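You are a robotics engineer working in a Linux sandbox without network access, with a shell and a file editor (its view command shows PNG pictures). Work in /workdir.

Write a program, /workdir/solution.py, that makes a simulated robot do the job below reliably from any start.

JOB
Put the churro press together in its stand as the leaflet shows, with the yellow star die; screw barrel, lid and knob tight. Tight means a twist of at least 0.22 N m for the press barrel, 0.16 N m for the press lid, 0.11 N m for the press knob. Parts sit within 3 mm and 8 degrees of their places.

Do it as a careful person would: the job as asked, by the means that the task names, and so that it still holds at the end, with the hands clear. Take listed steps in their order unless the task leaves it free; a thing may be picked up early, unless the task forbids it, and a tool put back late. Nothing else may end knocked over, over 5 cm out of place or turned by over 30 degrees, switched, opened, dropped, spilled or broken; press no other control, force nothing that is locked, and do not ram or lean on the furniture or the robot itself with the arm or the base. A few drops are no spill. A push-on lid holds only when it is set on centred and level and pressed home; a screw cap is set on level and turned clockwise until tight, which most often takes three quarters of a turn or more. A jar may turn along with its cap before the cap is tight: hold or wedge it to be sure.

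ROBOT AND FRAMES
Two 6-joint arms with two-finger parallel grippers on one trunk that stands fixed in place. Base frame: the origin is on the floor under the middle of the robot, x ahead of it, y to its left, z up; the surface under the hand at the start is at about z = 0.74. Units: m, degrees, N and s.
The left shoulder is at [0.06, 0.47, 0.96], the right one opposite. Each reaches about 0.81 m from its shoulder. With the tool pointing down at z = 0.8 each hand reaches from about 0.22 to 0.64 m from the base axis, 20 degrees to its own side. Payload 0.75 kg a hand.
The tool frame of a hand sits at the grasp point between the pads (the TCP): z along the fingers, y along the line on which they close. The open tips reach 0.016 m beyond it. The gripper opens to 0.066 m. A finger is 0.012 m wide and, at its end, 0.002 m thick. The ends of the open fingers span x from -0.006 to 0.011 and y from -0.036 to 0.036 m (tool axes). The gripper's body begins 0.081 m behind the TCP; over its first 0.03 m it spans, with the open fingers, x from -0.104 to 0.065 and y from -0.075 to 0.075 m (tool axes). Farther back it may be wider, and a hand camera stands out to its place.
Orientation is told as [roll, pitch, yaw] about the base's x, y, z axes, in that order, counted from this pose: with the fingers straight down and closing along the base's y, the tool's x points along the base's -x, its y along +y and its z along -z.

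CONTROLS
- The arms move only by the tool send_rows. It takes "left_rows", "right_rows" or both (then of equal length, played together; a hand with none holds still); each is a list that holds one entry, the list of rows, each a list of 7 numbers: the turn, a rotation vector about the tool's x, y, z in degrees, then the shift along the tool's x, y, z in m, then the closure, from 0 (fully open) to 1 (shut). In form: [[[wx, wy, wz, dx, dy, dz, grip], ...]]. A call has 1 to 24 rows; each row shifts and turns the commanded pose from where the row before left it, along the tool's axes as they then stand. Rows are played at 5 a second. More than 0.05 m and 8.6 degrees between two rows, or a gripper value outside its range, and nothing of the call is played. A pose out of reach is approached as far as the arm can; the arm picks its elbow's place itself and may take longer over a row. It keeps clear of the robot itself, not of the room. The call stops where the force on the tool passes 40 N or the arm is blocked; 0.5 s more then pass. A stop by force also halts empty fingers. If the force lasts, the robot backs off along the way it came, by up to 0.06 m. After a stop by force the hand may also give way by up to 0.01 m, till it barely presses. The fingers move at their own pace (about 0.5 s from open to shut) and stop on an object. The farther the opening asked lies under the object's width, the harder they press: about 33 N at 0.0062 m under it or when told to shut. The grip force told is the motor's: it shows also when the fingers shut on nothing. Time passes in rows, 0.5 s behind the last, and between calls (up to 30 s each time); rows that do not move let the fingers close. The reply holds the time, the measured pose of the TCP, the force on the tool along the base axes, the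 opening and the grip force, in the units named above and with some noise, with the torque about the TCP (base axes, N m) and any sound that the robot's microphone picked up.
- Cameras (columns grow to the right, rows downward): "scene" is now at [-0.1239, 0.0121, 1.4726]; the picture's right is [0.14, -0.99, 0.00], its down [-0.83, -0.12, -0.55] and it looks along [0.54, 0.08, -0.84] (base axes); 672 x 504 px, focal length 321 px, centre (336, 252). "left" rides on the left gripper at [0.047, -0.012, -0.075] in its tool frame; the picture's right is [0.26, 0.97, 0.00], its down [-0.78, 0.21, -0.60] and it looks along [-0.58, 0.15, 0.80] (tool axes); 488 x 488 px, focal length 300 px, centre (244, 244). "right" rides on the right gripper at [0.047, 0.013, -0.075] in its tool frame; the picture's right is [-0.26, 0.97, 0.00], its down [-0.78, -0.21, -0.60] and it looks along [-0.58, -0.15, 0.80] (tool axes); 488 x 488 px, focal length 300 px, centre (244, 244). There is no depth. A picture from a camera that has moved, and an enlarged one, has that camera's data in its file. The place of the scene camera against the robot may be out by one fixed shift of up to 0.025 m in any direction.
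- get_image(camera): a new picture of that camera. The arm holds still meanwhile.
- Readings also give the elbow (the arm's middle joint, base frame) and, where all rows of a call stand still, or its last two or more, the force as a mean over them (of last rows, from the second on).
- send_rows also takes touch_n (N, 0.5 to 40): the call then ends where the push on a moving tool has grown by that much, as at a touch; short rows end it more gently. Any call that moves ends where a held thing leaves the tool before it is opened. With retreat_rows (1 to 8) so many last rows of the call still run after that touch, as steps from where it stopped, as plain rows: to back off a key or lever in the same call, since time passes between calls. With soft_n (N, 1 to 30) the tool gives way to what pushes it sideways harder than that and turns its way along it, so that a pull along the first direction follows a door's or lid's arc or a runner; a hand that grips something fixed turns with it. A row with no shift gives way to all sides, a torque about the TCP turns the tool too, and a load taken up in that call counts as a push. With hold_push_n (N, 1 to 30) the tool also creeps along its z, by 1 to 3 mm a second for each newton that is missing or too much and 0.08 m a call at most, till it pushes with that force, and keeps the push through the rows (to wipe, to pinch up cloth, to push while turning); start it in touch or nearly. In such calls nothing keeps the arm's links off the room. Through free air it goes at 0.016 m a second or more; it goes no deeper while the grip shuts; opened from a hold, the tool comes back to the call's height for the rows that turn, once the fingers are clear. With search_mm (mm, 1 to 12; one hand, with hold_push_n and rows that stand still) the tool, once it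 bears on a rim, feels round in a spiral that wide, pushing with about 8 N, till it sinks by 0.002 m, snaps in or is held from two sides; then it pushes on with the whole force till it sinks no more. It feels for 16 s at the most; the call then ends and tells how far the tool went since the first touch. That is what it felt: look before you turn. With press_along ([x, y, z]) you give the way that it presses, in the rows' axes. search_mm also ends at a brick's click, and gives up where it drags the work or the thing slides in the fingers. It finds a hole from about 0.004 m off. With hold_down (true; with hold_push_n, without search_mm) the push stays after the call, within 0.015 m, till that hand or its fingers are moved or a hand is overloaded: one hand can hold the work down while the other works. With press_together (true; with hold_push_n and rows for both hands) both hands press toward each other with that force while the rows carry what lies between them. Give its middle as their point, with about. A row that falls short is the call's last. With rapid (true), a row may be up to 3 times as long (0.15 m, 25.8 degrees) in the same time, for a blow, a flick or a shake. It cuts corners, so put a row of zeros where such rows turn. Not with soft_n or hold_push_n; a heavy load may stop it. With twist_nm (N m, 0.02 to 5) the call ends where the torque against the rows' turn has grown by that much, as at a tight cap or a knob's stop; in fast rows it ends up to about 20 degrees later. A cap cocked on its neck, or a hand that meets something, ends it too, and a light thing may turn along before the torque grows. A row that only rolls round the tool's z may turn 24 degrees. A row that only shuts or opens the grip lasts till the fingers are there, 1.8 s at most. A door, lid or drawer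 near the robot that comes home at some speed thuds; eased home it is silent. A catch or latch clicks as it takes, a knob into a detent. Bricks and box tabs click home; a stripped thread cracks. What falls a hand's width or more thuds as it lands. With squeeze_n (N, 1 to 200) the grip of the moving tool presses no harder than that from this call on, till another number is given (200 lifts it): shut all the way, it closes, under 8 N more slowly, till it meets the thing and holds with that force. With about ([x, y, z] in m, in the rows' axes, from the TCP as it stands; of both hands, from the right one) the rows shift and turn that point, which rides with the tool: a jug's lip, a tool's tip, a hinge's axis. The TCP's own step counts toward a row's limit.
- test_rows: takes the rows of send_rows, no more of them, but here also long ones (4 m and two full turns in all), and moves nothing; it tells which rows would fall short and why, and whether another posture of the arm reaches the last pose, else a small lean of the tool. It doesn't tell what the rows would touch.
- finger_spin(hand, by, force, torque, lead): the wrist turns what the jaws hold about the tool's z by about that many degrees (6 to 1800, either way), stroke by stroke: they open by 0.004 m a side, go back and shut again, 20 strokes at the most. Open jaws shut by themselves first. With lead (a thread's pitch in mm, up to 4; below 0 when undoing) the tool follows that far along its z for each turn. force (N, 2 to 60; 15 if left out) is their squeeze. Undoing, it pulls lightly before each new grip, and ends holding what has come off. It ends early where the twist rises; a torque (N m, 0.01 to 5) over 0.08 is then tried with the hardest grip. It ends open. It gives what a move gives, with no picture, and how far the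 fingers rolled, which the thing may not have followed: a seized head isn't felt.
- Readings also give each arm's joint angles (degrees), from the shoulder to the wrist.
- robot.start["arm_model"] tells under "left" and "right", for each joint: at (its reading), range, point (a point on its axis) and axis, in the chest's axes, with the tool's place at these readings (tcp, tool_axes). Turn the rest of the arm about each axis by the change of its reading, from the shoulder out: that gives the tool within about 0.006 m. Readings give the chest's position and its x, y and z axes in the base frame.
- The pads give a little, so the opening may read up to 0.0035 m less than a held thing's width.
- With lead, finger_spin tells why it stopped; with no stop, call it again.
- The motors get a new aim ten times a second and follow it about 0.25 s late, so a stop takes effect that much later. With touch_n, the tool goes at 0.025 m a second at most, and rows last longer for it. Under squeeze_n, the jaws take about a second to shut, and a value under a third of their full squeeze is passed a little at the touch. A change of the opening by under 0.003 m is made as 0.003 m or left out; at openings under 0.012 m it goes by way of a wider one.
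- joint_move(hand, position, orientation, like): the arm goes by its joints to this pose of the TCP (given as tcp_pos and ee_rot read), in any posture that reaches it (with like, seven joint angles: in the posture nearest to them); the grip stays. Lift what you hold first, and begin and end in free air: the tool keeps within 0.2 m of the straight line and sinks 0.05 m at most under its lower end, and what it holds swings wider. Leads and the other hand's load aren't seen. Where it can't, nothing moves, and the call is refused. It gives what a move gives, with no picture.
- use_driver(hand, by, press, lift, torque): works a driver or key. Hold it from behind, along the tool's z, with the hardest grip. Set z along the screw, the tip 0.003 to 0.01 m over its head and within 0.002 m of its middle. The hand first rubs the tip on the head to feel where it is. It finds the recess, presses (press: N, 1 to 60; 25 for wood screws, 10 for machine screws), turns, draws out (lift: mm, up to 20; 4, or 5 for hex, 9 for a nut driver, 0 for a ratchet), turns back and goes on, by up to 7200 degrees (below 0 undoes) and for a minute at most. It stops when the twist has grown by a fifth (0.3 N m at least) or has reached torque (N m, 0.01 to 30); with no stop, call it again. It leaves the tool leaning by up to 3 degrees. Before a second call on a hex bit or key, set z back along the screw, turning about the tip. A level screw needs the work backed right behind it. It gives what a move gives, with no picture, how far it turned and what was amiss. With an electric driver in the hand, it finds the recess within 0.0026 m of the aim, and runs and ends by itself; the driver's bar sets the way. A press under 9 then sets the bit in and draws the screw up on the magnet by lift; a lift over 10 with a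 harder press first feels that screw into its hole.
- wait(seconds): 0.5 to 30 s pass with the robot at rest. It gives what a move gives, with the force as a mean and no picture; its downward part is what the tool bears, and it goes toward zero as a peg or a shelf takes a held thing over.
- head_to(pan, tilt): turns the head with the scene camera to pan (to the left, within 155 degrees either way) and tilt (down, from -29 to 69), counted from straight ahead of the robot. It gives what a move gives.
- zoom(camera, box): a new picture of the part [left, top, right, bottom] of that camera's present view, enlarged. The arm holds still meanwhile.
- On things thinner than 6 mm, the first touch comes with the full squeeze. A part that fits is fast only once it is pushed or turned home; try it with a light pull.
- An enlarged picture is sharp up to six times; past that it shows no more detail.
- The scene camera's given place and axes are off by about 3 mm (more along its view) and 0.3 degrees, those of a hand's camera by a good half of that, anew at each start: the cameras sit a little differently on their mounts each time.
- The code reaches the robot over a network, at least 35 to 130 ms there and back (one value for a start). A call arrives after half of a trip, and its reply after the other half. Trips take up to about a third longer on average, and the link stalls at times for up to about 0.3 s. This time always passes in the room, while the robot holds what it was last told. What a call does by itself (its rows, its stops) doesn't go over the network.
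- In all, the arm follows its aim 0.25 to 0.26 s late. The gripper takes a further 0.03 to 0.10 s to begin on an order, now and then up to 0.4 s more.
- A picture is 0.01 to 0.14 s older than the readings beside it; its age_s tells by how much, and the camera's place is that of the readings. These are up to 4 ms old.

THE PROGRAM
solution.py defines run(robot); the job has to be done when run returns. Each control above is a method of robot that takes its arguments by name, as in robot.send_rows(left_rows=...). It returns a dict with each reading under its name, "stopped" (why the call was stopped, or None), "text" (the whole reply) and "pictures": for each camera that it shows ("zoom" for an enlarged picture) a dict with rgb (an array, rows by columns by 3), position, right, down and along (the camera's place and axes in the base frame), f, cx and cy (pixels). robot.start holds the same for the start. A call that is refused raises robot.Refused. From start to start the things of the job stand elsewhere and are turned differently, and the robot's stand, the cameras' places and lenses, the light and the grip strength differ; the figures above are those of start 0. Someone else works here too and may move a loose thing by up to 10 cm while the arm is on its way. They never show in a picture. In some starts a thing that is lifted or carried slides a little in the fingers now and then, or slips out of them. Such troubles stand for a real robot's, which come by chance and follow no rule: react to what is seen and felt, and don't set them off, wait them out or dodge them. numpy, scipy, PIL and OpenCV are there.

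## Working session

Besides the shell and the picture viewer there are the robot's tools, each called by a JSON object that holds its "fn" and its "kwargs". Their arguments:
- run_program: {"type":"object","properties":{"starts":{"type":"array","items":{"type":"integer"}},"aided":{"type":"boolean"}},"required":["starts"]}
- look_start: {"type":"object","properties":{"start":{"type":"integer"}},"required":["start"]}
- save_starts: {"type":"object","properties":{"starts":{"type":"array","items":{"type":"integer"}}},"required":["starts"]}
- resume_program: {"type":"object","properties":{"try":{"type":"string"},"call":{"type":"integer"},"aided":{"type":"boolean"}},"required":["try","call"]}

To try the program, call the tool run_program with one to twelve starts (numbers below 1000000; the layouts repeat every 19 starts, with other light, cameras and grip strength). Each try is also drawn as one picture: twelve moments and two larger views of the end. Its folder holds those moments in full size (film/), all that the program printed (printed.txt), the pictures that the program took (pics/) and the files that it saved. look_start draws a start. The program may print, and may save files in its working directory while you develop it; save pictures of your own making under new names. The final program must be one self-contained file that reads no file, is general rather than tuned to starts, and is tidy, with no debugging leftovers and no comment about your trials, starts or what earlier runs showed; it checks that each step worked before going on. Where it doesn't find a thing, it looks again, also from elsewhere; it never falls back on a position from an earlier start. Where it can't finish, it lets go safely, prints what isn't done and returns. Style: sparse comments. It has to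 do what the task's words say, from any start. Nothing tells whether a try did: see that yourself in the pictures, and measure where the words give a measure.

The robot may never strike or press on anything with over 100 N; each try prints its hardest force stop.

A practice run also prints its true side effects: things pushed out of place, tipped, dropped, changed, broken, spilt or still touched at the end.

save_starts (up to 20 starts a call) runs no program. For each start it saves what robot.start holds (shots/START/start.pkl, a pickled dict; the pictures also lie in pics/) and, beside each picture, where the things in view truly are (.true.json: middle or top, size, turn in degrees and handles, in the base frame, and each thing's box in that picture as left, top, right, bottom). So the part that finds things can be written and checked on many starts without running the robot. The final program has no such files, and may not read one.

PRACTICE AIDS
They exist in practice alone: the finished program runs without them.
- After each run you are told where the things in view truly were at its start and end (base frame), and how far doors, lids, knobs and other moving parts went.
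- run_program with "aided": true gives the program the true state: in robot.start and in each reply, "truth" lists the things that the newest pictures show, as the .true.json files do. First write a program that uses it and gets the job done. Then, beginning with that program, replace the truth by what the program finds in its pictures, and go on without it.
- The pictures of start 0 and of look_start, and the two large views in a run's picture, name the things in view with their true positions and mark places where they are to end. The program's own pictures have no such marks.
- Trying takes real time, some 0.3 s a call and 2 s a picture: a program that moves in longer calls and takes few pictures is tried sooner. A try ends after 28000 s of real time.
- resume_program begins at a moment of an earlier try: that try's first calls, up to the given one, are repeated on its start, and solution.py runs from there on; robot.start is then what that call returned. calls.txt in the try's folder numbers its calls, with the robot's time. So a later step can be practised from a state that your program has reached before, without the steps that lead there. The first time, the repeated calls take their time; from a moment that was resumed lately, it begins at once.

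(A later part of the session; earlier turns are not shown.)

{"fn": "run_program", "kwargs": {"starts": [3,22,41,0,5,6,7,9,10,11,12,16], "aided": true}}

```text
start 3: the program ran to its end; ended at 485 s after 351 calls; force stops 0; side effects: none; picture: runs/015_start3/film.png
truly, at the start (base frame, m): press stand middle [0.329, -0.011, 0.765], turned -3.0 degrees; nozzle ring middle [0.452, 0.164, 0.758], turned 47.0 degrees; star die middle [0.343, 0.23, 0.758], turned -90.0 degrees; sealing ring middle [0.433, 0.28, 0.756], turned -90.0 degrees; press piston middle [0.424, -0.428, 0.838], turned -12.0 degrees; handle bar middle [0.338, -0.21, 0.754], turned -90.0 degrees; press barrel middle [0.444, -0.146, 0.811], turned -69.0 degrees; press lid middle [0.292, -0.417, 0.751], turned 98.0 degrees; press knob middle [0.479, -0.425, 0.753], turned -166.0 degrees; flat die middle [0.343, 0.15, 0.758], turned -90.0 degrees; nozzle tray middle [0.388, 0.23, 0.749], turned -90.0 degrees; round die middle [0.343, 0.31, 0.758], turned -90.0 degrees; churro press leaflet middle [0.687, -0.044, 0.873], turned -93.0 degrees; barrel tray middle [0.388, -0.25, 0.749], turned -90.0 degrees
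truly, at the end (base frame, m): press stand middle [0.275, -0.038, 0.765], turned -3.0 degrees; nozzle ring middle [0.275, -0.038, 0.792], turned -66.0 degrees; press piston middle [0.424, -0.428, 0.838], turned -12.0 degrees; handle bar middle [0.338, -0.21, 0.754], turned -90.0 degrees; press barrel middle [0.275, -0.038, 0.862], turned -111.0 degrees; press lid middle [0.292, -0.417, 0.751], turned 98.0 degrees; press knob middle [0.479, -0.425, 0.753], turned -166.0 degrees; flat die middle [0.343, 0.15, 0.758], turned -90.0 degrees; barrel tray middle [0.388, -0.25, 0.749], turned -90.0 degrees; nozzle tray middle [0.388, 0.23, 0.749], turned -90.0 degrees; round die middle [0.343, 0.31, 0.758], turned -90.0 degrees; churro press leaflet middle [0.687, -0.044, 0.873], turned -93.0 degrees
Traceback (most recent call last):
  File "solution.py", line 1132, in run
    screw(eyes,a,'barrel',.4,2.5*MM,1040)
    ~~~~~^^^^^^^^^^^^^^^^^^^^^^^^^^^^^^^^
  File "solution.py", line 1102, in screw
    arm.glide(shifted(arm.tool,UP*.02));arm.follow(np.array([arm.q,np.r_[arm.q[:5],-155*DEG]]));eyes.check(name,arm.hand);eyes.check(name,'scene')
                                        ~~~~~~~~~~^^^^^^^^^^^^^^^^^^^^^^^^^^^^^^^^^^^^^^^^^^^^^
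  File "solution.py", line 731, in follow
    played = self.play(aims + aims[-1:], **options)
  File "solution.py", line 677, in play
    reply = self.call('send_rows', **{self.hand + '_rows': [rows[first:first + 24]]}, **options)
  File "solution.py", line 666, in call
    self.reply = getattr(self.robot, control)(**arguments)
                 ~~~~~~~~~~~~~~~~~~~~~~~~~~~~^^^^^^^^^^^^^
  File "solution.py", line 963, in f
    DEV.n+=1;r=getattr(s._r,name)(**k);s.see(r)
               ~~~~~~~~~~~~~~~~~~^^^^^
Refused: row 3 steps farther than a row can; nothing moved

start 22: the program ran to its end; ended at 599 s after 480 calls; force stops 0; side effects: none; picture: runs/015_start22/film.png
truly, at the start (base frame, m): press stand middle [0.329, -0.011, 0.765], turned -3.0 degrees; nozzle ring middle [0.452, 0.164, 0.758], turned 47.0 degrees; star die middle [0.343, 0.23, 0.758], turned -90.0 degrees; sealing ring middle [0.433, 0.28, 0.756], turned -90.0 degrees; press piston middle [0.424, -0.428, 0.838], turned -12.0 degrees; handle bar middle [0.338, -0.21, 0.754], turned -90.0 degrees; press barrel middle [0.444, -0.146, 0.811], turned -69.0 degrees; press lid middle [0.292, -0.417, 0.751], turned 98.0 degrees; press knob middle [0.479, -0.425, 0.753], turned -166.0 degrees; flat die middle [0.343, 0.15, 0.758], turned -90.0 degrees; barrel tray middle [0.388, -0.25, 0.749], turned -90.0 degrees; nozzle tray middle [0.388, 0.23, 0.749], turned -90.0 degrees; churro press leaflet middle [0.687, -0.044, 0.873], turned -92.0 degrees; round die middle [0.343, 0.31, 0.758], turned -90.0 degrees
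truly, at the end (base frame, m): press stand middle [0.267, -0.039, 0.765], turned -4.0 degrees; nozzle ring middle [0.267, -0.039, 0.792], turned -65.0 degrees; press piston middle [0.268, -0.038, 0.89], turned 59.0 degrees; handle bar middle [0.338, -0.21, 0.754], turned -90.0 degrees; press barrel middle [0.267, -0.039, 0.861], turned 93.0 degrees; press lid middle [0.292, -0.417, 0.751], turned 98.0 degrees; press knob middle [0.479, -0.425, 0.753], turned -166.0 degrees; flat die middle [0.343, 0.15, 0.758], turned -90.0 degrees; round die middle [0.343, 0.31, 0.758], turned -90.0 degrees; barrel tray middle [0.388, -0.25, 0.749], turned -90.0 degrees; nozzle tray middle [0.388, 0.23, 0.749], turned -90.0 degrees
Traceback (most recent call last):
  File "solution.py", line 1136, in run
    pick(eyes,a,'lid',60);at,p=hover2(eyes,a,'lid',.24,'piston',.19,-2.6);note('left',a.lower(at(.2),p,.037,.002)/MM);note('left',a.lower(at(.165),p,.022,.002)/MM)
    ~~~~^^^^^^^^^^^^^^^^^
  File "solution.py", line 1013, in pick
    if cost[i]>50: raise Trouble('reach')
                   ^^^^^^^^^^^^^^^^^^^^^^
<run_path>.Trouble: reach

start 41: the program ran to its end; ended at 392 s after 307 calls; force stops 0; side effects: none; picture: runs/015_start41/film.png
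truly, at the start (base frame, m): press stand middle [0.329, -0.011, 0.765], turned -3.0 degrees; nozzle ring middle [0.452, 0.164, 0.758], turned 47.0 degrees; star die middle [0.343, 0.23, 0.758], turned -90.0 degrees; sealing ring middle [0.433, 0.28, 0.756], turned -90.0 degrees; press piston middle [0.424, -0.428, 0.838], turned -12.0 degrees; handle bar middle [0.338, -0.21, 0.754], turned -90.0 degrees; press barrel middle [0.444, -0.146, 0.811], turned -69.0 degrees; press lid middle [0.292, -0.417, 0.751], turned 98.0 degrees; press knob middle [0.479, -0.425, 0.753], turned -166.0 degrees; flat die middle [0.343, 0.15, 0.758], turned -90.0 degrees; nozzle tray middle [0.388, 0.23, 0.749], turned -90.0 degrees; barrel tray middle [0.388, -0.25, 0.749], turned -90.0 degrees; round die middle [0.343, 0.31, 0.758], turned -90.0 degrees; churro press leaflet middle [0.687, -0.044, 0.873], turned -93.0 degrees
truly, at the end (base frame, m): press stand middle [0.27, -0.038, 0.765], turned -4.0 degrees; nozzle ring middle [0.27, -0.038, 0.792], turned -66.0 degrees; press piston middle [0.424, -0.428, 0.838], turned -12.0 degrees; handle bar middle [0.338, -0.21, 0.754], turned -90.0 degrees; press barrel middle [0.27, -0.038, 0.866], turned 158.0 degrees; press lid middle [0.292, -0.417, 0.751], turned 98.0 degrees; press knob middle [0.479, -0.425, 0.753], turned -166.0 degrees; flat die middle [0.343, 0.15, 0.758], turned -90.0 degrees; barrel tray middle [0.388, -0.25, 0.749], turned -90.0 degrees; nozzle tray middle [0.388, 0.23, 0.749], turned -90.0 degrees; round die middle [0.343, 0.31, 0.758], turned -90.0 degrees; churro press leaflet middle [0.687, -0.044, 0.873], turned -93.0 degrees
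Traceback (most recent call last):
  File "solution.py", line 1132, in run
    screw(eyes,a,'barrel',.4,2.5*MM,1040)
    ~~~~~^^^^^^^^^^^^^^^^^^^^^^^^^^^^^^^^
  File "solution.py", line 1102, in screw
    arm.glide(shifted(arm.tool,UP*.02));arm.follow(np.array([arm.q,np.r_[arm.q[:5],-155*DEG]]));eyes.check(name,arm.hand);eyes.check(name,'scene')
                                        ~~~~~~~~~~^^^^^^^^^^^^^^^^^^^^^^^^^^^^^^^^^^^^^^^^^^^^^
  File "solution.py", line 731, in follow
    played = self.play(aims + aims[-1:], **options)
  File "solution.py", line 677, in play
    reply = self.call('send_rows', **{self.hand + '_rows': [rows[first:first + 24]]}, **options)
  File "solution.py", line 666, in call
    self.reply = getattr(self.robot, control)(**arguments)
                 ~~~~~~~~~~~~~~~~~~~~~~~~~~~~^^^^^^^^^^^^^
  File "solution.py", line 963, in f
    DEV.n+=1;r=getattr(s._r,name)(**k);s.see(r)
               ~~~~~~~~~~~~~~~~~~^^^^^
Refused: row 3 steps farther than a row can; nothing moved

start 0: the program ran to its end; ended at 15 s after 30 calls; force stops 0; side effects: none; picture: runs/015_start0/film.png
truly, at the start (base frame, m): press stand middle [0.506, 0.087, 0.765], turned 68.0 degrees; nozzle ring middle [0.483, 0.27, 0.758], turned -90.0 degrees; star die middle [0.496, 0.436, 0.759], turned 73.0 degrees; sealing ring middle [0.483, 0.38, 0.756], turned -90.0 degrees; press piston middle [0.445, -0.316, 0.838], turned -177.0 degrees; handle bar middle [0.388, -0.11, 0.754], turned -90.0 degrees; press barrel middle [0.488, -0.065, 0.811], turned -90.0 degrees; press lid middle [0.483, -0.15, 0.757], turned -90.0 degrees; press knob middle [0.551, -0.167, 0.753], turned -34.0 degrees; flat die middle [0.393, 0.25, 0.758], turned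 -90.0 degrees; barrel tray middle [0.438, -0.15, 0.749], turned -90.0 degrees; nozzle tray middle [0.438, 0.33, 0.749], turned -90.0 degrees; round die middle [0.393, 0.41, 0.758], turned -90.0 degrees; churro press leaflet middle [0.732, 0.056, 0.873], turned -95.0 degrees
truly, at the end (base frame, m): press stand middle [0.506, 0.087, 0.765], turned 68.0 degrees; nozzle ring middle [0.483, 0.27, 0.758], turned -90.0 degrees; star die middle [0.496, 0.436, 0.759], turned 73.0 degrees; sealing ring middle [0.483, 0.38, 0.756], turned -90.0 degrees; press piston middle [0.445, -0.316, 0.838], turned -177.0 degrees; handle bar middle [0.388, -0.11, 0.754], turned -90.0 degrees; press barrel middle [0.488, -0.065, 0.811], turned -90.0 degrees; press lid middle [0.483, -0.15, 0.757], turned -90.0 degrees; press knob middle [0.551, -0.167, 0.753], turned -34.0 degrees; round die middle [0.393, 0.41, 0.758], turned -90.0 degrees; nozzle tray middle [0.438, 0.33, 0.749], turned -90.0 degrees; flat die middle [0.393, 0.25, 0.758], turned -90.0 degrees

start 5: the program ran to its end; ended at 13 s after 30 calls; force stops 0; side effects: none; picture: runs/015_start5/film.png
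truly, at the start (base frame, m): press stand middle [0.373, 0.21, 0.765], turned -86.0 degrees; nozzle ring middle [0.37, 0.362, 0.758], turned 158.0 degrees; star die middle [0.355, 0.535, 0.755], turned -2.0 degrees; sealing ring middle [0.383, 0.48, 0.756], turned -90.0 degrees; press piston middle [0.386, -0.075, 0.844], turned -23.0 degrees; handle bar middle [0.288, -0.01, 0.754], turned -90.0 degrees; press barrel middle [0.339, 0.041, 0.811], turned 171.0 degrees; press lid middle [0.397, -0.224, 0.751], turned 56.0 degrees; press knob middle [0.264, -0.157, 0.759], turned -132.0 degrees; barrel tray middle [0.338, -0.05, 0.749], turned -90.0 degrees; flat die middle [0.293, 0.35, 0.758], turned -90.0 degrees; nozzle tray middle [0.338, 0.43, 0.749], turned -90.0 degrees; round die middle [0.293, 0.51, 0.758], turned -90.0 degrees; churro press leaflet middle [0.635, 0.152, 0.873], turned -94.0 degrees
truly, at the end (base frame, m): press stand middle [0.373, 0.21, 0.765], turned -86.0 degrees; nozzle ring middle [0.37, 0.362, 0.758], turned 158.0 degrees; star die middle [0.355, 0.535, 0.755], turned -2.0 degrees; sealing ring middle [0.383, 0.48, 0.756], turned -90.0 degrees; press piston middle [0.386, -0.075, 0.844], turned -23.0 degrees; handle bar middle [0.288, -0.01, 0.754], turned -90.0 degrees; press barrel middle [0.339, 0.041, 0.811], turned 171.0 degrees; press lid middle [0.397, -0.224, 0.751], turned 56.0 degrees; press knob middle [0.264, -0.157, 0.759], turned -132.0 degrees; round die middle [0.293, 0.51, 0.758], turned -90.0 degrees; nozzle tray middle [0.338, 0.43, 0.749], turned -90.0 degrees; flat die middle [0.293, 0.35, 0.758], turned -90.0 degrees

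start 6: the program ran to its end; ended at 13 s after 30 calls; force stops 0; side effects: none; picture: runs/015_start6/film.png
truly, at the start (base frame, m): press stand middle [0.519, 0.055, 0.765], turned 96.0 degrees; nozzle ring middle [0.475, 0.249, 0.758], turned 8.0 degrees; star die middle [0.325, 0.312, 0.75], turned 151.0 degrees; sealing ring middle [0.483, 0.33, 0.756], turned -90.0 degrees; press piston middle [0.505, -0.371, 0.838], turned -98.0 degrees; handle bar middle [0.388, -0.152, 0.754], turned -93.0 degrees; press barrel middle [0.491, -0.113, 0.811], turned -93.0 degrees; press lid middle [0.467, -0.216, 0.757], turned -22.0 degrees; press knob middle [0.427, -0.382, 0.753], turned -90.0 degrees; flat die middle [0.393, 0.2, 0.758], turned -90.0 degrees; barrel tray middle [0.436, -0.195, 0.749], turned -93.0 degrees; nozzle tray middle [0.438, 0.28, 0.749], turned -90.0 degrees; round die middle [0.393, 0.36, 0.758], turned -90.0 degrees; churro press leaflet middle [0.732, 0.04, 0.873], turned -86.0 degrees
truly, at the end (base frame, m): press stand middle [0.519, 0.055, 0.765], turned 96.0 degrees; nozzle ring middle [0.475, 0.249, 0.758], turned 8.0 degrees; star die middle [0.325, 0.312, 0.75], turned 151.0 degrees; sealing ring middle [0.483, 0.33, 0.756], turned -90.0 degrees; press piston middle [0.505, -0.371, 0.838], turned -98.0 degrees; handle bar middle [0.388, -0.152, 0.754], turned -93.0 degrees; press barrel middle [0.491, -0.113, 0.811], turned -93.0 degrees; press lid middle [0.467, -0.216, 0.757], turned -22.0 degrees; press knob middle [0.427, -0.382, 0.753], turned -90.0 degrees; round die middle [0.393, 0.36, 0.758], turned -90.0 degrees; nozzle tray middle [0.438, 0.28, 0.749], turned -90.0 degrees; flat die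 middle [0.393, 0.2, 0.758], turned -90.0 degrees

start 7: the program ran to its end; ended at 14 s after 30 calls; force stops 0; side effects: none; picture: runs/015_start7/film.png
truly, at the start (base frame, m): press stand middle [0.294, 0.042, 0.765], turned -76.0 degrees; nozzle ring middle [0.383, 0.22, 0.758], turned -90.0 degrees; star die middle [0.254, 0.284, 0.755], turned -82.0 degrees; sealing ring middle [0.383, 0.33, 0.756], turned -90.0 degrees; press piston middle [0.217, -0.378, 0.838], turned -133.0 degrees; handle bar middle [0.288, -0.16, 0.754], turned -90.0 degrees; press barrel middle [0.402, -0.172, 0.768], turned 79.0 degrees; press lid middle [0.424, -0.384, 0.751], turned 105.0 degrees; press knob middle [0.227, -0.297, 0.753], turned -85.0 degrees; flat die middle [0.293, 0.2, 0.758], turned -90.0 degrees; barrel tray middle [0.338, -0.2, 0.749], turned -90.0 degrees; churro press leaflet middle [0.637, 0.028, 0.873], turned -92.0 degrees; nozzle tray middle [0.338, 0.28, 0.749], turned -90.0 degrees; round die middle [0.293, 0.36, 0.758], turned -90.0 degrees
truly, at the end (base frame, m): press stand middle [0.294, 0.042, 0.765], turned -76.0 degrees; nozzle ring middle [0.383, 0.22, 0.758], turned -90.0 degrees; star die middle [0.254, 0.284, 0.755], turned -82.0 degrees; sealing ring middle [0.383, 0.33, 0.756], turned -90.0 degrees; press piston middle [0.217, -0.378, 0.838], turned -133.0 degrees; handle bar middle [0.288, -0.16, 0.754], turned -90.0 degrees; press barrel middle [0.402, -0.172, 0.768], turned 79.0 degrees; press lid middle [0.424, -0.384, 0.751], turned 105.0 degrees; press knob middle [0.227, -0.297, 0.753], turned -85.0 degrees; round die middle [0.293, 0.36, 0.758], turned -90.0 degrees; nozzle tray middle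 [0.338, 0.28, 0.749], turned -90.0 degrees; yellow t-shirt middle [0.591, 0.518, 0.777], its own corners (two of the hem, then the upper outer ends) [[0.588, 0.522, 0.769], [0.597, 0.513, 0.746], [0.613, 0.587, 0.746], [0.602, 0.438, 0.766]], the middle of its top edge [0.653, 0.522, 0.75], 21% lying open; flat die middle [0.293, 0.2, 0.758], turned -90.0 degrees; white wash basket middle [0.598, 0.525, 0.78], turned 0.0 degrees; barrel tray middle [0.338, -0.2, 0.749], turned -90.0 degrees

start 9: the program ran to its end; ended at 14 s after 30 calls; force stops 0; side effects: none; picture: runs/015_start9/film.png
truly, at the start (base frame, m): press stand middle [0.411, 0.098, 0.765], turned 86.0 degrees; nozzle ring middle [0.472, 0.307, 0.758], turned -13.0 degrees; star die middle [0.372, 0.346, 0.756], turned 134.0 degrees; sealing ring middle [0.483, 0.38, 0.756], turned -90.0 degrees; press piston middle [0.363, -0.307, 0.838], turned 71.0 degrees; handle bar middle [0.386, -0.118, 0.754], turned -87.0 degrees; press barrel middle [0.453, -0.061, 0.768], turned -114.0 degrees; press lid middle [0.476, -0.17, 0.757], turned -132.0 degrees; press knob middle [0.445, -0.292, 0.753], turned 40.0 degrees; barrel tray middle [0.438, -0.15, 0.749], turned -90.0 degrees; flat die middle [0.393, 0.25, 0.758], turned -90.0 degrees; nozzle tray middle [0.438, 0.33, 0.749], turned -90.0 degrees; round die middle [0.393, 0.41, 0.758], turned -90.0 degrees; churro press leaflet middle [0.732, -0.038, 0.873], turned -87.0 degrees
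truly, at the end (base frame, m): press stand middle [0.411, 0.098, 0.765], turned 86.0 degrees; nozzle ring middle [0.472, 0.307, 0.758], turned -13.0 degrees; star die middle [0.372, 0.346, 0.756], turned 134.0 degrees; sealing ring middle [0.483, 0.38, 0.756], turned -90.0 degrees; press piston middle [0.363, -0.307, 0.838], turned 71.0 degrees; handle bar middle [0.386, -0.118, 0.754], turned -87.0 degrees; press barrel middle [0.453, -0.061, 0.768], turned -114.0 degrees; press lid middle [0.476, -0.17, 0.757], turned -132.0 degrees; press knob middle [0.445, -0.292, 0.753], turned 40.0 degrees; round die middle [0.393, 0.41, 0.758], turned -90.0 degrees; nozzle tray middle [0.438, 0.33, 0.749], turned -90.0 degrees; flat die middle [0.393, 0.25, 0.758], turned -90.0 degrees

start 10: the program ran to its end; ended at 12 s after 30 calls; force stops 0; side effects: none; picture: runs/015_start10/film.png
truly, at the start (base frame, m): press stand middle [0.341, 0.147, 0.765], turned -69.0 degrees; nozzle ring middle [0.383, 0.32, 0.758], turned -90.0 degrees; star die middle [0.293, 0.38, 0.758], turned -90.0 degrees; sealing ring middle [0.383, 0.43, 0.756], turned -90.0 degrees; press piston middle [0.208, -0.12, 0.838], turned -11.0 degrees; handle bar middle [0.226, 0.018, 0.748], turned -89.0 degrees; press barrel middle [0.317, -0.009, 0.768], turned 172.0 degrees; press lid middle [0.383, -0.1, 0.757], turned -90.0 degrees; press knob middle [0.42, -0.216, 0.759], turned 155.0 degrees; nozzle tray middle [0.338, 0.38, 0.749], turned -90.0 degrees; flat die middle [0.293, 0.3, 0.758], turned -90.0 degrees; round die middle [0.293, 0.46, 0.758], turned -90.0 degrees; churro press leaflet middle [0.638, 0.14, 0.873], turned -90.0 degrees; barrel tray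 middle [0.338, -0.1, 0.749], turned -90.0 degrees; yellow t-shirt middle [0.591, 0.618, 0.777], its own corners (two of the hem, then the upper outer ends) [[0.588, 0.622, 0.769], [0.597, 0.613, 0.746], [0.612, 0.687, 0.746], [0.602, 0.538, 0.766]], the middle of its top edge [0.653, 0.622, 0.75], 21% lying open; white wash basket middle [0.598, 0.625, 0.78], turned 0.0 degrees
truly, at the end (base frame, m): press stand middle [0.341, 0.147, 0.765], turned -69.0 degrees; nozzle ring middle [0.383, 0.32, 0.758], turned -90.0 degrees; star die middle [0.293, 0.38, 0.758], turned -90.0 degrees; sealing ring middle [0.383, 0.43, 0.756], turned -90.0 degrees; press piston middle [0.208, -0.12, 0.838], turned -11.0 degrees; handle bar middle [0.226, 0.018, 0.748], turned -89.0 degrees; press barrel middle [0.317, -0.009, 0.768], turned 172.0 degrees; press lid middle [0.383, -0.1, 0.757], turned -90.0 degrees; press knob middle [0.42, -0.216, 0.759], turned 155.0 degrees; round die middle [0.293, 0.46, 0.758], turned -90.0 degrees; nozzle tray middle [0.338, 0.38, 0.749], turned -90.0 degrees; flat die middle [0.293, 0.3, 0.758], turned -90.0 degrees; yellow t-shirt middle [0.591, 0.618, 0.777], its own corners (two of the hem, then the upper outer ends) [[0.588, 0.622, 0.769], [0.597, 0.613, 0.746], [0.612, 0.687, 0.746], [0.602, 0.538, 0.766]], the middle of its top edge [0.653, 0.622, 0.75], 21% lying open

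start 11: the program ran to its end; ended at 13 s after 30 calls; force stops 0; side effects: none; picture: runs/015_start11/film.png
truly, at the start (base frame, m): press stand middle [0.577, 0.028, 0.765], turned 80.0 degrees; nozzle ring middle [0.533, 0.22, 0.758], turned -90.0 degrees; star die middle [0.375, 0.299, 0.75], turned 126.0 degrees; sealing ring middle [0.533, 0.33, 0.756], turned -90.0 degrees; press piston middle [0.581, -0.374, 0.838], turned 49.0 degrees; handle bar middle [0.438, -0.16, 0.754], turned -90.0 degrees; press barrel middle [0.56, -0.107, 0.811], turned -117.0 degrees; press lid middle [0.51, -0.233, 0.757], turned 108.0 degrees; press knob middle [0.362, -0.275, 0.753], turned -176.0 degrees; flat die middle [0.443, 0.2, 0.758], turned -90.0 degrees; barrel tray middle [0.488, -0.2, 0.749], turned -90.0 degrees; nozzle tray middle [0.488, 0.28, 0.749], turned -90.0 degrees; round die middle [0.443, 0.36, 0.758], turned -90.0 degrees
truly, at the end (base frame, m): press stand middle [0.577, 0.028, 0.765], turned 80.0 degrees; nozzle ring middle [0.533, 0.22, 0.758], turned -90.0 degrees; star die middle [0.375, 0.299, 0.75], turned 126.0 degrees; sealing ring middle [0.533, 0.33, 0.756], turned -90.0 degrees; press piston middle [0.581, -0.374, 0.838], turned 49.0 degrees; handle bar middle [0.438, -0.16, 0.754], turned -90.0 degrees; press barrel middle [0.56, -0.107, 0.811], turned -117.0 degrees; press lid middle [0.51, -0.233, 0.757], turned 108.0 degrees; press knob middle [0.362, -0.275, 0.753], turned -176.0 degrees; round die middle [0.443, 0.36, 0.758], turned -90.0 degrees; nozzle tray middle [0.488, 0.28, 0.749], turned -90.0 degrees

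start 12: the program ran to its end; ended at 14 s after 30 calls; force stops 0; side effects: none; picture: runs/015_start12/film.png
truly, at the start (base frame, m): press stand middle [0.43, -0.002, 0.765], turned -179.0 degrees; nozzle ring middle [0.504, 0.17, 0.758], turned 177.0 degrees; star die middle [0.418, 0.237, 0.756], turned 114.0 degrees; sealing ring middle [0.533, 0.28, 0.756], turned -90.0 degrees; press piston middle [0.535, -0.262, 0.844], turned -174.0 degrees; handle bar middle [0.438, -0.21, 0.754], turned -90.0 degrees; press barrel middle [0.538, -0.165, 0.811], turned -90.0 degrees; press lid middle [0.553, -0.408, 0.751], turned 26.0 degrees; press knob middle [0.41, -0.318, 0.759], turned 151.0 degrees; flat die middle [0.443, 0.15, 0.758], turned -90.0 degrees; barrel tray middle [0.488, -0.25, 0.749], turned -90.0 degrees; nozzle tray middle [0.488, 0.23, 0.749], turned -90.0 degrees; round die middle [0.443, 0.31, 0.758], turned -90.0 degrees
truly, at the end (base frame, m): press stand middle [0.43, -0.002, 0.765], turned -179.0 degrees; nozzle ring middle [0.504, 0.17, 0.758], turned 177.0 degrees; star die middle [0.418, 0.237, 0.756], turned 114.0 degrees; sealing ring middle [0.533, 0.28, 0.756], turned -90.0 degrees; press piston middle [0.535, -0.262, 0.844], turned -174.0 degrees; handle bar middle [0.438, -0.21, 0.754], turned -90.0 degrees; press barrel middle [0.538, -0.165, 0.811], turned -90.0 degrees; press lid middle [0.553, -0.408, 0.751], turned 26.0 degrees; press knob middle [0.41, -0.318, 0.759], turned 151.0 degrees; round die middle [0.443, 0.31, 0.758], turned -90.0 degrees; barrel tray middle [0.488, -0.25, 0.749], turned -90.0 degrees

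start 16: the program ran to its end; ended at 13 s after 30 calls; force stops 0; side effects: none; picture: runs/015_start16/film.png
truly, at the start (base frame, m): press stand middle [0.46, 0.046, 0.765], turned -88.0 degrees; nozzle ring middle [0.476, 0.254, 0.758], turned -1.0 degrees; star die middle [0.322, 0.311, 0.75], turned -53.0 degrees; sealing ring middle [0.482, 0.326, 0.756], turned -90.0 degrees; press piston middle [0.517, -0.383, 0.838], turned -6.0 degrees; handle bar middle [0.402, -0.166, 0.754], turned 50.0 degrees; press barrel middle [0.491, -0.17, 0.768], turned 95.0 degrees; press lid middle [0.412, -0.386, 0.751], turned -123.0 degrees; press knob middle [0.494, -0.248, 0.759], turned -110.0 degrees; flat die middle [0.393, 0.196, 0.758], turned -90.0 degrees; barrel tray middle [0.438, -0.2, 0.749], turned -90.0 degrees; nozzle tray middle [0.437, 0.276, 0.749], turned -90.0 degrees; round die middle [0.392, 0.356, 0.758], turned -90.0 degrees
truly, at the end (base frame, m): press stand middle [0.46, 0.046, 0.765], turned -88.0 degrees; nozzle ring middle [0.476, 0.254, 0.758], turned -1.0 degrees; star die middle [0.322, 0.311, 0.75], turned -53.0 degrees; sealing ring middle [0.482, 0.326, 0.756], turned -90.0 degrees; press piston middle [0.517, -0.383, 0.838], turned -6.0 degrees; handle bar middle [0.402, -0.166, 0.754], turned 50.0 degrees; press barrel middle [0.491, -0.17, 0.768], turned 95.0 degrees; press lid middle [0.412, -0.386, 0.751], turned -123.0 degrees; press knob middle [0.494, -0.248, 0.759], turned -110.0 degrees; round die middle [0.392, 0.356, 0.758], turned -90.0 degrees; nozzle tray middle [0.437, 0.276, 0.749], turned -90.0 degrees; flat die middle [0.393, 0.196, 0.758], turned -90.0 degrees
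```

```bash
cd /workdir && grep -vE "lower|see |travel|drag" runs/015_start22/log.txt | awk '/PICK barrel/,0' | cut -c1-190 | head -90; awk '/HOVER piston/,0' runs/015_start22/log.txt | cut -c1-150 | head -50
```

```text
 249   336 PICK barrel clear 40.0 leeway 0.5648488222578635 [40.25 33.64 77.21  1.7  66.9   3.35] TRUE barrel @249 [0.444, -0.146, 0.811] yaw -69.0 tilt 0 z [0.746, 0.876]
 255   346   approach [ 0.60  0.56 -9.58  0.09 -0.25 -0.24] bias [ 0.03 -0.14 -0.35 -0.06  0.13  0.47]
 263   353 closed barrel 42.8 32.8 [-0.96 -0.81  0.16  0.32 -0.56  0.05]
 265   355 lifted barrel 42.8 in hand [-0.01  0.24 -0.17  0.59  0.05  0.05] TRUE barrel @265 [0.441, -0.148, 0.842] yaw -69.0 tilt 0 z [0.777, 0.907]
 265   355 HOVER barrel [  64.89   23.97   75.87    1.32   77.52 -141.61]
 273   367   approach [ 0.54 -0.37 -10.24 -0.19 -0.06 -0.07] bias [-0.11 -0.27 -0.85  0.04  0.51  0.18]
 289   380 left 6.854265184282893
 290   382   screw 90 twist -0.12 lag6 0.54 (266.5 -40.7 795.8 lean 2.0 yaw 11) [1.9, 6.2, 13.0] 0.0415
 291   382 TRUE barrel @291 [0.268, -0.042, 0.869] yaw 12.0 tilt 2 z [0.803, 0.935] TRUE barrel @291 [0.268, -0.042, 0.869] yaw 12.0 tilt 2 z [0.803, 0.935] TRUE piston @291 [0.424, -0.428, 
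 292   385   screw 180 twist -0.05 lag6 0.56 (266.3 -40.0 795.0 lean 2.3 yaw -79) [2.6, 6.1, 12.0] 0.0415
 293   385 TRUE barrel @293 [0.267, -0.041, 0.868] yaw -79.0 tilt 2 z [0.802, 0.934] TRUE barrel @293 [0.267, -0.041, 0.868] yaw -79.0 tilt 2 z [0.802, 0.934] TRUE piston @293 [0.424, -0.428
 294   387   screw 270 twist -0.10 lag6 0.82 (264.4 -40.2 802.9 lean 0.6 yaw -168) [5.1, 12.4, 13.5] 0.0415
 295   387 TRUE barrel @295 [0.267, -0.04, 0.867] yaw -169.0 tilt 1 z [0.801, 0.933] TRUE barrel @295 [0.267, -0.04, 0.867] yaw -169.0 tilt 1 z [0.801, 0.933] TRUE piston @295 [0.424, -0.428
 296   389   screw 303 twist -0.09 lag6 0.67 (265.3 -41.3 806.0 lean 0.9 yaw 158) [3.3, 9.9, 12.1] 0.0415
 297   390    rest twist -0.12
 298   392    rest twist -0.12
 299   393    rest twist -0.11
 300   393 TRUE barrel @300 [0.267, -0.04, 0.867] yaw 158.0 tilt 1 z [0.801, 0.932] TRUE stand @300 [0.267, -0.039, 0.765] yaw -4.0 tilt 0 z [0.74, 0.791] TRUE ring @300 [0.267, -0.039, 0.79
 307   406 regrip (265.7 -40.6 804.6 lean 0.5 yaw 158) TRUE barrel @307 [0.268, -0.039, 0.866] yaw 158.0 tilt 0 z [0.801, 0.931]
 309   410   approach [ 0.34 -1.43 -6.14  0.21 -0.01  0.01] bias [-0.25 -0.37 -0.12  0.26  0.24 -0.25]
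 320   418 in hand [ -1.46  -0.68 124.57]
 321   421   screw 393 twist -0.08 lag6 0.68 (265.7 -39.6 801.4 lean 0.2 yaw 69) [-0.3, 1.6, 3.2] 0.0461
 322   423   screw 483 twist -0.10 lag6 0.67 (267.5 -39.5 801.5 lean 0.2 yaw -21) [4.3, 13.4, 9.2] 0.0461
 323   425   screw 573 twist -0.06 lag6 0.65 (265.4 -41.5 800.2 lean 0.8 yaw -111) [-1.7, -2.5, 0.2] 0.0461
 324   427   screw 618 twist -0.04 lag6 0.75 (264.7 -41.7 800.2 lean 0.7 yaw -156) [-4.4, -7.6, -0.2] 0.0461
 325   428    rest twist -0.17
 326   430    rest twist -0.12
 327   431    rest twist -0.12
 328   431 TRUE barrel @328 [0.268, -0.04, 0.865] yaw -157.0 tilt 1 z [0.799, 0.93] TRUE stand @328 [0.267, -0.039, 0.765] yaw -4.0 tilt 0 z [0.74, 0.791] TRUE ring @328 [0.267, -0.039, 0.79
 335   444 regrip (264.6 -40.7 799.7 lean 0.1 yaw -157) TRUE barrel @335 [0.267, -0.039, 0.864] yaw -157.0 tilt 0 z [0.799, 0.929]
 337   447   approach [-0.48 -1.00 -8.28 -0.07  0.03 -0.05] bias [-0.08  0.09 -0.48  0.06  0.68  0.01]
 351   458 in hand [  1.66  -1.07 120.52]
 352   460   screw 708 twist -0.10 lag6 0.42 (265.2 -42.3 799.2 lean 0.8 yaw 114) [1.5, 2.3, 0.5] 0.0423
 353   463   screw 798 twist 0.00 lag6 0.27 (262.8 -41.8 798.7 lean 0.5 yaw 24) [2.3, 5.5, 1.7] 0.0423
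 354   465   screw 888 twist -0.07 lag6 0.68 (261.8 -39.7 797.5 lean 0.5 yaw -66) [6.1, 11.8, 7.0] 0.0423
 355   467   screw 933 twist -0.09 lag6 0.73 (263.5 -39.4 797.2 lean 0.6 yaw -110) [3.2, 6.4, 1.7] 0.0423
 356   468    rest twist -0.10
 357   470    rest twist -0.03
 358   471    rest twist -0.04
 359   471 TRUE barrel @359 [0.267, -0.039, 0.862] yaw -111.0 tilt 0 z [0.797, 0.928] TRUE stand @359 [0.267, -0.039, 0.765] yaw -4.0 tilt 0 z [0.74, 0.791] TRUE ring @359 [0.267, -0.039, 0.
 366   484 regrip (264.4 -40.6 797.5 lean 0.1 yaw -111) TRUE barrel @366 [0.267, -0.039, 0.862] yaw -111.0 tilt 0 z [0.797, 0.927]
 368   488   approach [ 0.08  0.36 -3.93  0.06 -0.18 -0.04] bias [-0.02 -0.64 -0.26 -0.07  0.57  0.13]
 372   491 in hand [  3.5   -1.08 121.91]
 373   493   screw 1023 twist -0.11 lag6 0.72 (266.7 -46.1 797.5 lean 0.8 yaw 160) [6.8, 15.6, 0.2] 0.0442
 374   494   screw 1040 twist -0.06 lag6 0.65 (265.6 -46.8 797.3 lean 0.8 yaw 143) [4.0, 8.8, -0.2] 0.044
 375   495   screw 1045 twist -0.06 lag6 0.35 (265.0 -47.0 797.4 lean 0.8 yaw 138) [6.0, 11.0, -0.3] 0.044
 376   496   screw 1050 twist -0.12 lag6 0.73 (264.6 -47.3 797.3 lean 0.9 yaw 133) [6.8, 17.1, 1.1] 0.044
 377   497   screw 1055 twist -0.09 lag6 0.56 (263.8 -47.5 797.2 lean 0.8 yaw 128) [8.8, 19.9, 0.3] 0.044
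 378   498   screw 1060 twist -0.09 lag6 0.28 (263.2 -48.7 797.3 lean 1.0 yaw 123) [2.1, 6.6, 0.1] 0.044
 379   498   screw 1065 twist -0.14 lag6 0.75 (262.5 -48.5 797.3 lean 0.9 yaw 118) [5.1, 14.7, 0.0] 0.044
 380   499   screw 1070 twist -0.12 lag6 0.72 (262.0 -48.5 797.3 lean 1.0 yaw 113) [4.7, 14.9, -0.5] 0.044
 381   500   screw 1075 twist -0.08 lag6 0.35 (261.3 -47.6 797.0 lean 0.9 yaw 108) [4.3, 9.7, -0.6] 0.044
 382   501   screw 1080 twist -0.13 lag6 0.43 (260.8 -47.8 797.0 lean 1.0 yaw 103) [7.9, 17.5, -0.1] 0.044
 383   501 TRUE barrel @383 [0.265, -0.042, 0.862] yaw 103.0 tilt 3 z [0.796, 0.929] TRUE barrel @383 [0.265, -0.042, 0.862] yaw 103.0 tilt 3 z [0.796, 0.929] TRUE piston @383 [0.424, -0.428
 384   502   screw 1085 twist -0.16 lag6 0.65 (267.2 -42.4 806.0 lean 5.1 yaw 98) [2.9, 9.5, -0.8] 0.044
 385   503   screw 1090 twist -0.34 lag6 1.60 (267.2 -43.0 805.9 lean 5.1 yaw 94) [3.8, 7.8, -1.0] 0.044
 386   504   screw 1092 twist -0.32 lag6 1.15 (268.1 -43.9 805.9 lean 5.2 yaw 92) [1.1, 1.7, -2.6] 0.044
 387   505   screw 1094 twist -0.36 lag6 1.52 (268.3 -44.0 805.9 lean 5.3 yaw 90) [4.9, 11.1, -0.4] 0.044
 388   505   screw 1096 twist -0.23 lag6 0.84 (268.7 -43.9 805.9 lean 5.4 yaw 87) [6.3, 15.1, -0.2] 0.0437
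 389   506   screw 1098 twist -0.21 lag6 1.31 (268.7 -44.3 806.1 lean 5.3 yaw 86) [3.8, 10.9, -0.9] 0.0435
 390   507   screw 1100 twist -0.07 lag6 0.55 (268.3 -46.6 806.0 lean 5.3 yaw 83) [-1.9, -3.0, -1.9] 0.0432
 391   508   screw 1105 twist -0.28 lag6 1.68 (268.2 -47.2 806.1 lean 5.3 yaw 79) [-5.0, -9.3, -5.6] 0.0425
 392   509   screw 1107 twist -0.50 lag6 1.78 (268.9 -47.2 806.2 lean 5.5 yaw 77) [2.7, 4.9, 0.2] 0.0425
 393   510    rest twist -0.40
 394   511    rest twist -0.34
 395   513    rest twist -0.29
 396   513 TRUE barrel @396 [0.265, -0.042, 0.863] yaw 91.0 tilt 3 z [0.797, 0.93] TRUE stand @396 [0.267, -0.039, 0.765] yaw -4.0 tilt 0 z [0.74, 0.791] TRUE ring @396 [0.267, -0.039, 0.795
 402   519 SCREWED barrel 1107.0 [-1.61  0.10 60.67 -0.19 -0.39 80.63] TRUE barrel @402 [0.267, -0.039, 0.861] yaw 92.0 tilt 0 z [0.796, 0.926] TRUE stand @402 [0.267, -0.039, 0.765] yaw -4.
 402   519 CHECKPOINT barrel 402
 402   519 PICK piston clear 40.0 leeway 0.596659122677067 [  6.91   8.61 114.55   0.79  54.19   3.5 ] TRUE piston @402 [0.424, -0.428, 0.838] yaw -12.0 tilt 0 z [0.74, 0.936]
 408   531   approach [ 0.92  0.81 -10.01 -0.06 -0.20  0.17] bias [ 0.03 -0.56 -0.15 -0.23  0.55  0.29]
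 420   541 closed piston 9.7 33.3 [-0.27 -1.57 -0.18  0.25 -0.16  0.35]
 422   543 lifted piston 9.7 in hand [ 0.60 -0.65  1.09 -0.56 -0.29  0.34] TRUE piston @422 [0.423, -0.428, 0.873] yaw -11.0 tilt 1 z [0.775, 0.971]
 422   543 HOVER piston [ 64.44  26.26  46.27   2.44 105.43  -6.5 ]
 431   553   approach [ 0.79 -0.55 -10.54 -0.21 -0.05  0.27] bias [-0.01 -0.19 -1.43 -0.06  0.83  0.02]
 458   575 left 0.20073156544697657
 475   593 left 9.675025644463098
 475   593 (265.5 -38.3 794.7 lean 0.1 yaw 56)
 480   599 PLACED piston [-0.14 -0.12 56.24 -0.30  0.39 60.20] TRUE piston @480 [0.268, -0.038, 0.89] yaw 59.0 tilt 0 z [0.792, 0.988] TRUE stand @480 [0.267, -0.039, 0.765] yaw -4.0 tilt 0 
 480   599 CHECKPOINT piston 480
 480   599 PICK lid clear -0.5 leeway -0.035100571112689605 [ 12.48  13.67 146.23   2.28  17.99 -12.07] TRUE lid @480 [0.292, -0.417, 0.751] yaw 98.0 tilt 0 z [0.74, 0.762]
 480   599 Traceback (most recent call last):
  File "solution.py", line 1136, in run
    ~~~~^^^^^^^^^^^^^^^^^
  File "solution.py", line 1013, in pick
    if cost[i]>50: raise Trouble('reach')
                   ^^^^^^^^^^^^^^^^^^^^^^
<run_path>.Trouble: reach

 422   543 HOVER piston [ 64.44  26.26  46.27   2.44 105.43  -6.5 ]
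 423   543   see barrel scene score 0.96 share 0.86 chi   4.4 [ 0.77 -0.10 -3.28  0.03  0.48 -0.00] (264.3 -40.7 797.5 lean 0.1 yaw 76)
 425   550   travel right [ 64.  26.  48.   2. 104.  -7.] miss [-0.08 -0.38  1.86 -0.01 -1.27 -0.25]
 426   550   see barrel scene score 0.94 share 0.67 chi   1.7 [ 0.83 -0.12 -2.41  0.03  0.24 -0.00] (264.3 -40.7 797.0 lean 0.2 yaw 76)
 427   550   see piston scene score 0.88 share 0.66 chi   6.9 [-1.60  0.15  0.98 -0.49 -0.32 -0.00] (261.3 -41.4 945.8 lean 0.7 yaw 56)
 428   550   see barrel right score 0.95 share 0.66 chi   7.5 [ 1.19 -0.18 -2.90 -0.13  0.06  0.00] (265.0 -40.7 796.1 lean 0.1 yaw 76)
 429   550   see piston right score 0.77 share 0.62 chi   4.7 [-0.15 -0.24  1.77 -0.13  0.40 -0.00] (262.4 -41.8 945.8 lean 0.9 yaw 56)
 431   553   approach [ 0.79 -0.55 -10.54 -0.21 -0.05  0.27] bias [-0.01 -0.19 -1.43 -0.06  0.83  0.02]
 432   554     lower [ 0.98  0.09 -19.73 -0.21 -0.05  0.25] pushed 0.0 [-1. -1.  1.] [10.1, 22.6, 8.1]
 433   555     lower [-0.12 -0.46 -19.43 -0.27  0.08  0.25] pushed 1.1 [-1.  1. -1.] [11.0, 24.9, 9.8]
 434   556     lower [ 0.79  1.42 -18.83 -0.21 -0.05  0.24] pushed 1.2 [-1. -1.  1.] [11.3, 26.2, 10.4]
 435   557     lower [ 0.29  0.65 -18.11 -0.37  0.11  0.24] pushed 1.7 [-1. -1.  1.] [10.6, 23.1, 9.9]
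 436   558     lower [-0.16 -0.30 -17.69 -0.56  0.17  0.23] pushed 2.6 [-0.82 -1.    1.  ] [10.9, 22.1, 9.5]
 437   558     lower [ 0.38  0.66 -13.81 -0.30 -0.01  0.31] pushed 0.0 [-0.63 -1.    1.  ] [11.5, 23.8, 9.4]
 438   559     lower [ 0.27  0.27 -13.11 -0.30 -0.01  0.31] pushed 0.0 [-0.6  1.   1. ] [12.8, 24.3, 9.7]
 439   560     lower [ 0.17  0.07 -12.91 -0.30 -0.01  0.31] pushed 1.2 [-0.68  0.92  1.  ] [11.2, 23.1, 9.6]
 440   561     lower [-0.42 -0.81 -12.89 -0.46  0.15  0.31] pushed 2.7 [-1. -1.  1.] [10.4, 22.2, 9.8]
 441   561     lower [-0.42 -0.81 -12.89 -0.46  0.15  0.31] pushed 2.7 [-1. -1.  1.] [10.8, 22.3, 9.1]
 442   562     lower [-0.42 -0.81 -12.89 -0.46  0.15  0.31] pushed 2.7 [-1. -1.  1.] [10.6, 22.5, 9.4]
 443   563     lower [-0.42 -0.81 -12.89 -0.46  0.15  0.31] pushed 2.7 [-1. -1.  1.] [10.4, 21.8, 8.5]
 444   564     lower [-0.42 -0.81 -12.89 -0.46  0.15  0.31] pushed 2.7 [-1. -1.  1.] [9.9, 23.7, 9.6]
 445   564     lower [-0.42 -0.81 -12.89 -0.46  0.15  0.31] pushed 2.7 [-1. -1.  1.] [11.9, 22.8, 10.2]
 446   565     lower [-0.42 -0.81 -12.89 -0.46  0.15  0.31] pushed 2.7 [-1. -1.  1.] [10.5, 22.2, 10.1]
 447   566     lower [-0.42 -0.81 -12.89 -0.46  0.15  0.31] pushed 2.7 [-1.   -1.    0.99] [9.9, 22.6, 10.1]
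 448   567     lower [-0.42 -0.81 -12.89 -0.46  0.15  0.31] pushed 2.7 [-1. -1.  1.] [11.2, 22.3, 10.0]
 449   568     lower [-0.42 -0.81 -12.89 -0.46  0.15  0.31] pushed 2.7 [-1. -1.  1.] [10.2, 23.4, 9.2]
 450   568     lower [-0.42 -0.81 -12.89 -0.46  0.15  0.31] pushed 2.7 [-1. -1.  1.] [10.3, 23.1, 9.4]
 451   569     lower [-0.42 -0.81 -12.89 -0.46  0.15  0.31] pushed 2.7 [-1.   -1.    0.99] [9.8, 22.4, 9.6]
 452   570     lower [-0.42 -0.81 -12.89 -0.46  0.15  0.31] pushed 2.7 [-1. -1.  1.] [10.5, 22.1, 9.4]
 453   571     lower [-0.25 -0.55 -10.70 -0.37  0.12  0.30] pushed 1.4 [-1. -1.  1.] [11.2, 22.8, 8.4]
 454   572     lower [ 0.03 -0.01 -6.61 -0.21 -0.04  0.28] pushed 0.0 [-0.69 -1.    1.  ] [11.8, 24.6, 9.1]
 455   572     lower [-0.07 -0.20 -5.81 -0.21 -0.04  0.28] pushed 0.5 [-0.71 -1.    1.  ] [11.6, 24.1, 9.9]
 456   573     lower [ 0.49  0.77 -3.61 -0.11 -0.07  0.27] pushed 0.0 [-0.87 -1.    1.  ] [11.7, 25.0, 9.7]
 457   574     lower [-0.36  0.46 -2.00 -0.20 -0.04  0.15] pushed 0.0 [-1.   -0.92  1.  ] [11.7, 24.7, 9.0]
 458   575     lower [-0.17  0.69 -0.20 -0.20 -0.04  0.14] pushed 0.0 [ 0.62 -1.    1.  ] [13.0, 25.1, 8.3]
 458   575 left 0.20073156544697657
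 461   582     lower [ 0.37 -0.03 -22.74 -0.06  0.09 -0.26] pushed 0.7 [-1.  1.  1.] [-0.6, 0.6, 5.6]
 462   582     lower [ 0.36  0.52 -20.56  0.04  0.06 -0.27] pushed 0.0 [-1.  1.  1.] [-2.3, -1.7, 4.0]
 463   583     lower [-0.08 -0.06 -19.56  0.01 -0.04 -0.27] pushed 0.2 [-1.  1. -1.] [0.3, 0.4, 5.4]
 464   584     lower [ 1.04  2.28 -16.10  0.29 -0.14 -0.28] pushed 0.0 [-0.16  0.48  1.  ] [3.3, 8.3, 5.2]
 465   585     lower [ 1.08  2.17 -13.89  0.19 -0.11 -0.29] pushed 0.0 [0.08 0.84 1.  ] [2.0, 5.5, 5.2]
 466   586     lower [ 0.76  2.00 -13.61  0.29 -0.14 -0.29] pushed 0.0 [ 0.71  1.   -1.  ] [-8.5, -17.7, -3.8]
 467   586     lower [ 0.13  0.62 -13.72  0.39 -0.17 -0.28] pushed 0.0 [ 0.93  1.   -1.  ] [-7.6, -18.5, -4.1]
 468   587     lower [ 0.01  0.11 -13.41  0.38 -0.16 -0.18] pushed 0.0 [ 0.95  1.   -1.  ] [-8.0, -19.5, -3.8]
 469   588     lower [ 0.17 -0.15 -12.73  0.48 -0.19 -0.18] pushed 0.5 [ 0.38  1.   -1.  ] [-6.6, -16.6, -1.1]
 470   589     lower [-0.10 -0.79 -12.61  0.38 -0.16 -0.18] pushed 1.9 [ 0.27  1.   -0.34] [-5.9, -14.5, 1.4]
 471   590     lower [-0.27 -1.42 -12.20  0.29 -0.13 -0.18] pushed 2.9 [ 0.64  1.   -0.93] [-7.5, -16.2, 2.8]
 472   590     lower [-0.88 -2.27 -9.71  0.38 -0.16 -0.19] pushed 0.8 [ 0.68  1.   -1.  ] [-6.6, -17.5, 0.8]
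 473   591     lower [-0.88 -2.37 -9.71  0.38 -0.16 -0.19] pushed 2.2 [0.11 0.16 1.  ] [6.9, 12.6, 10.9]
 474   592     lower [-0.95 -2.51 -9.70  0.29 -0.13 -0.19] pushed 3.7 [-0.26 -1.    1.  ] [8.5, 16.3, 10.5]
```

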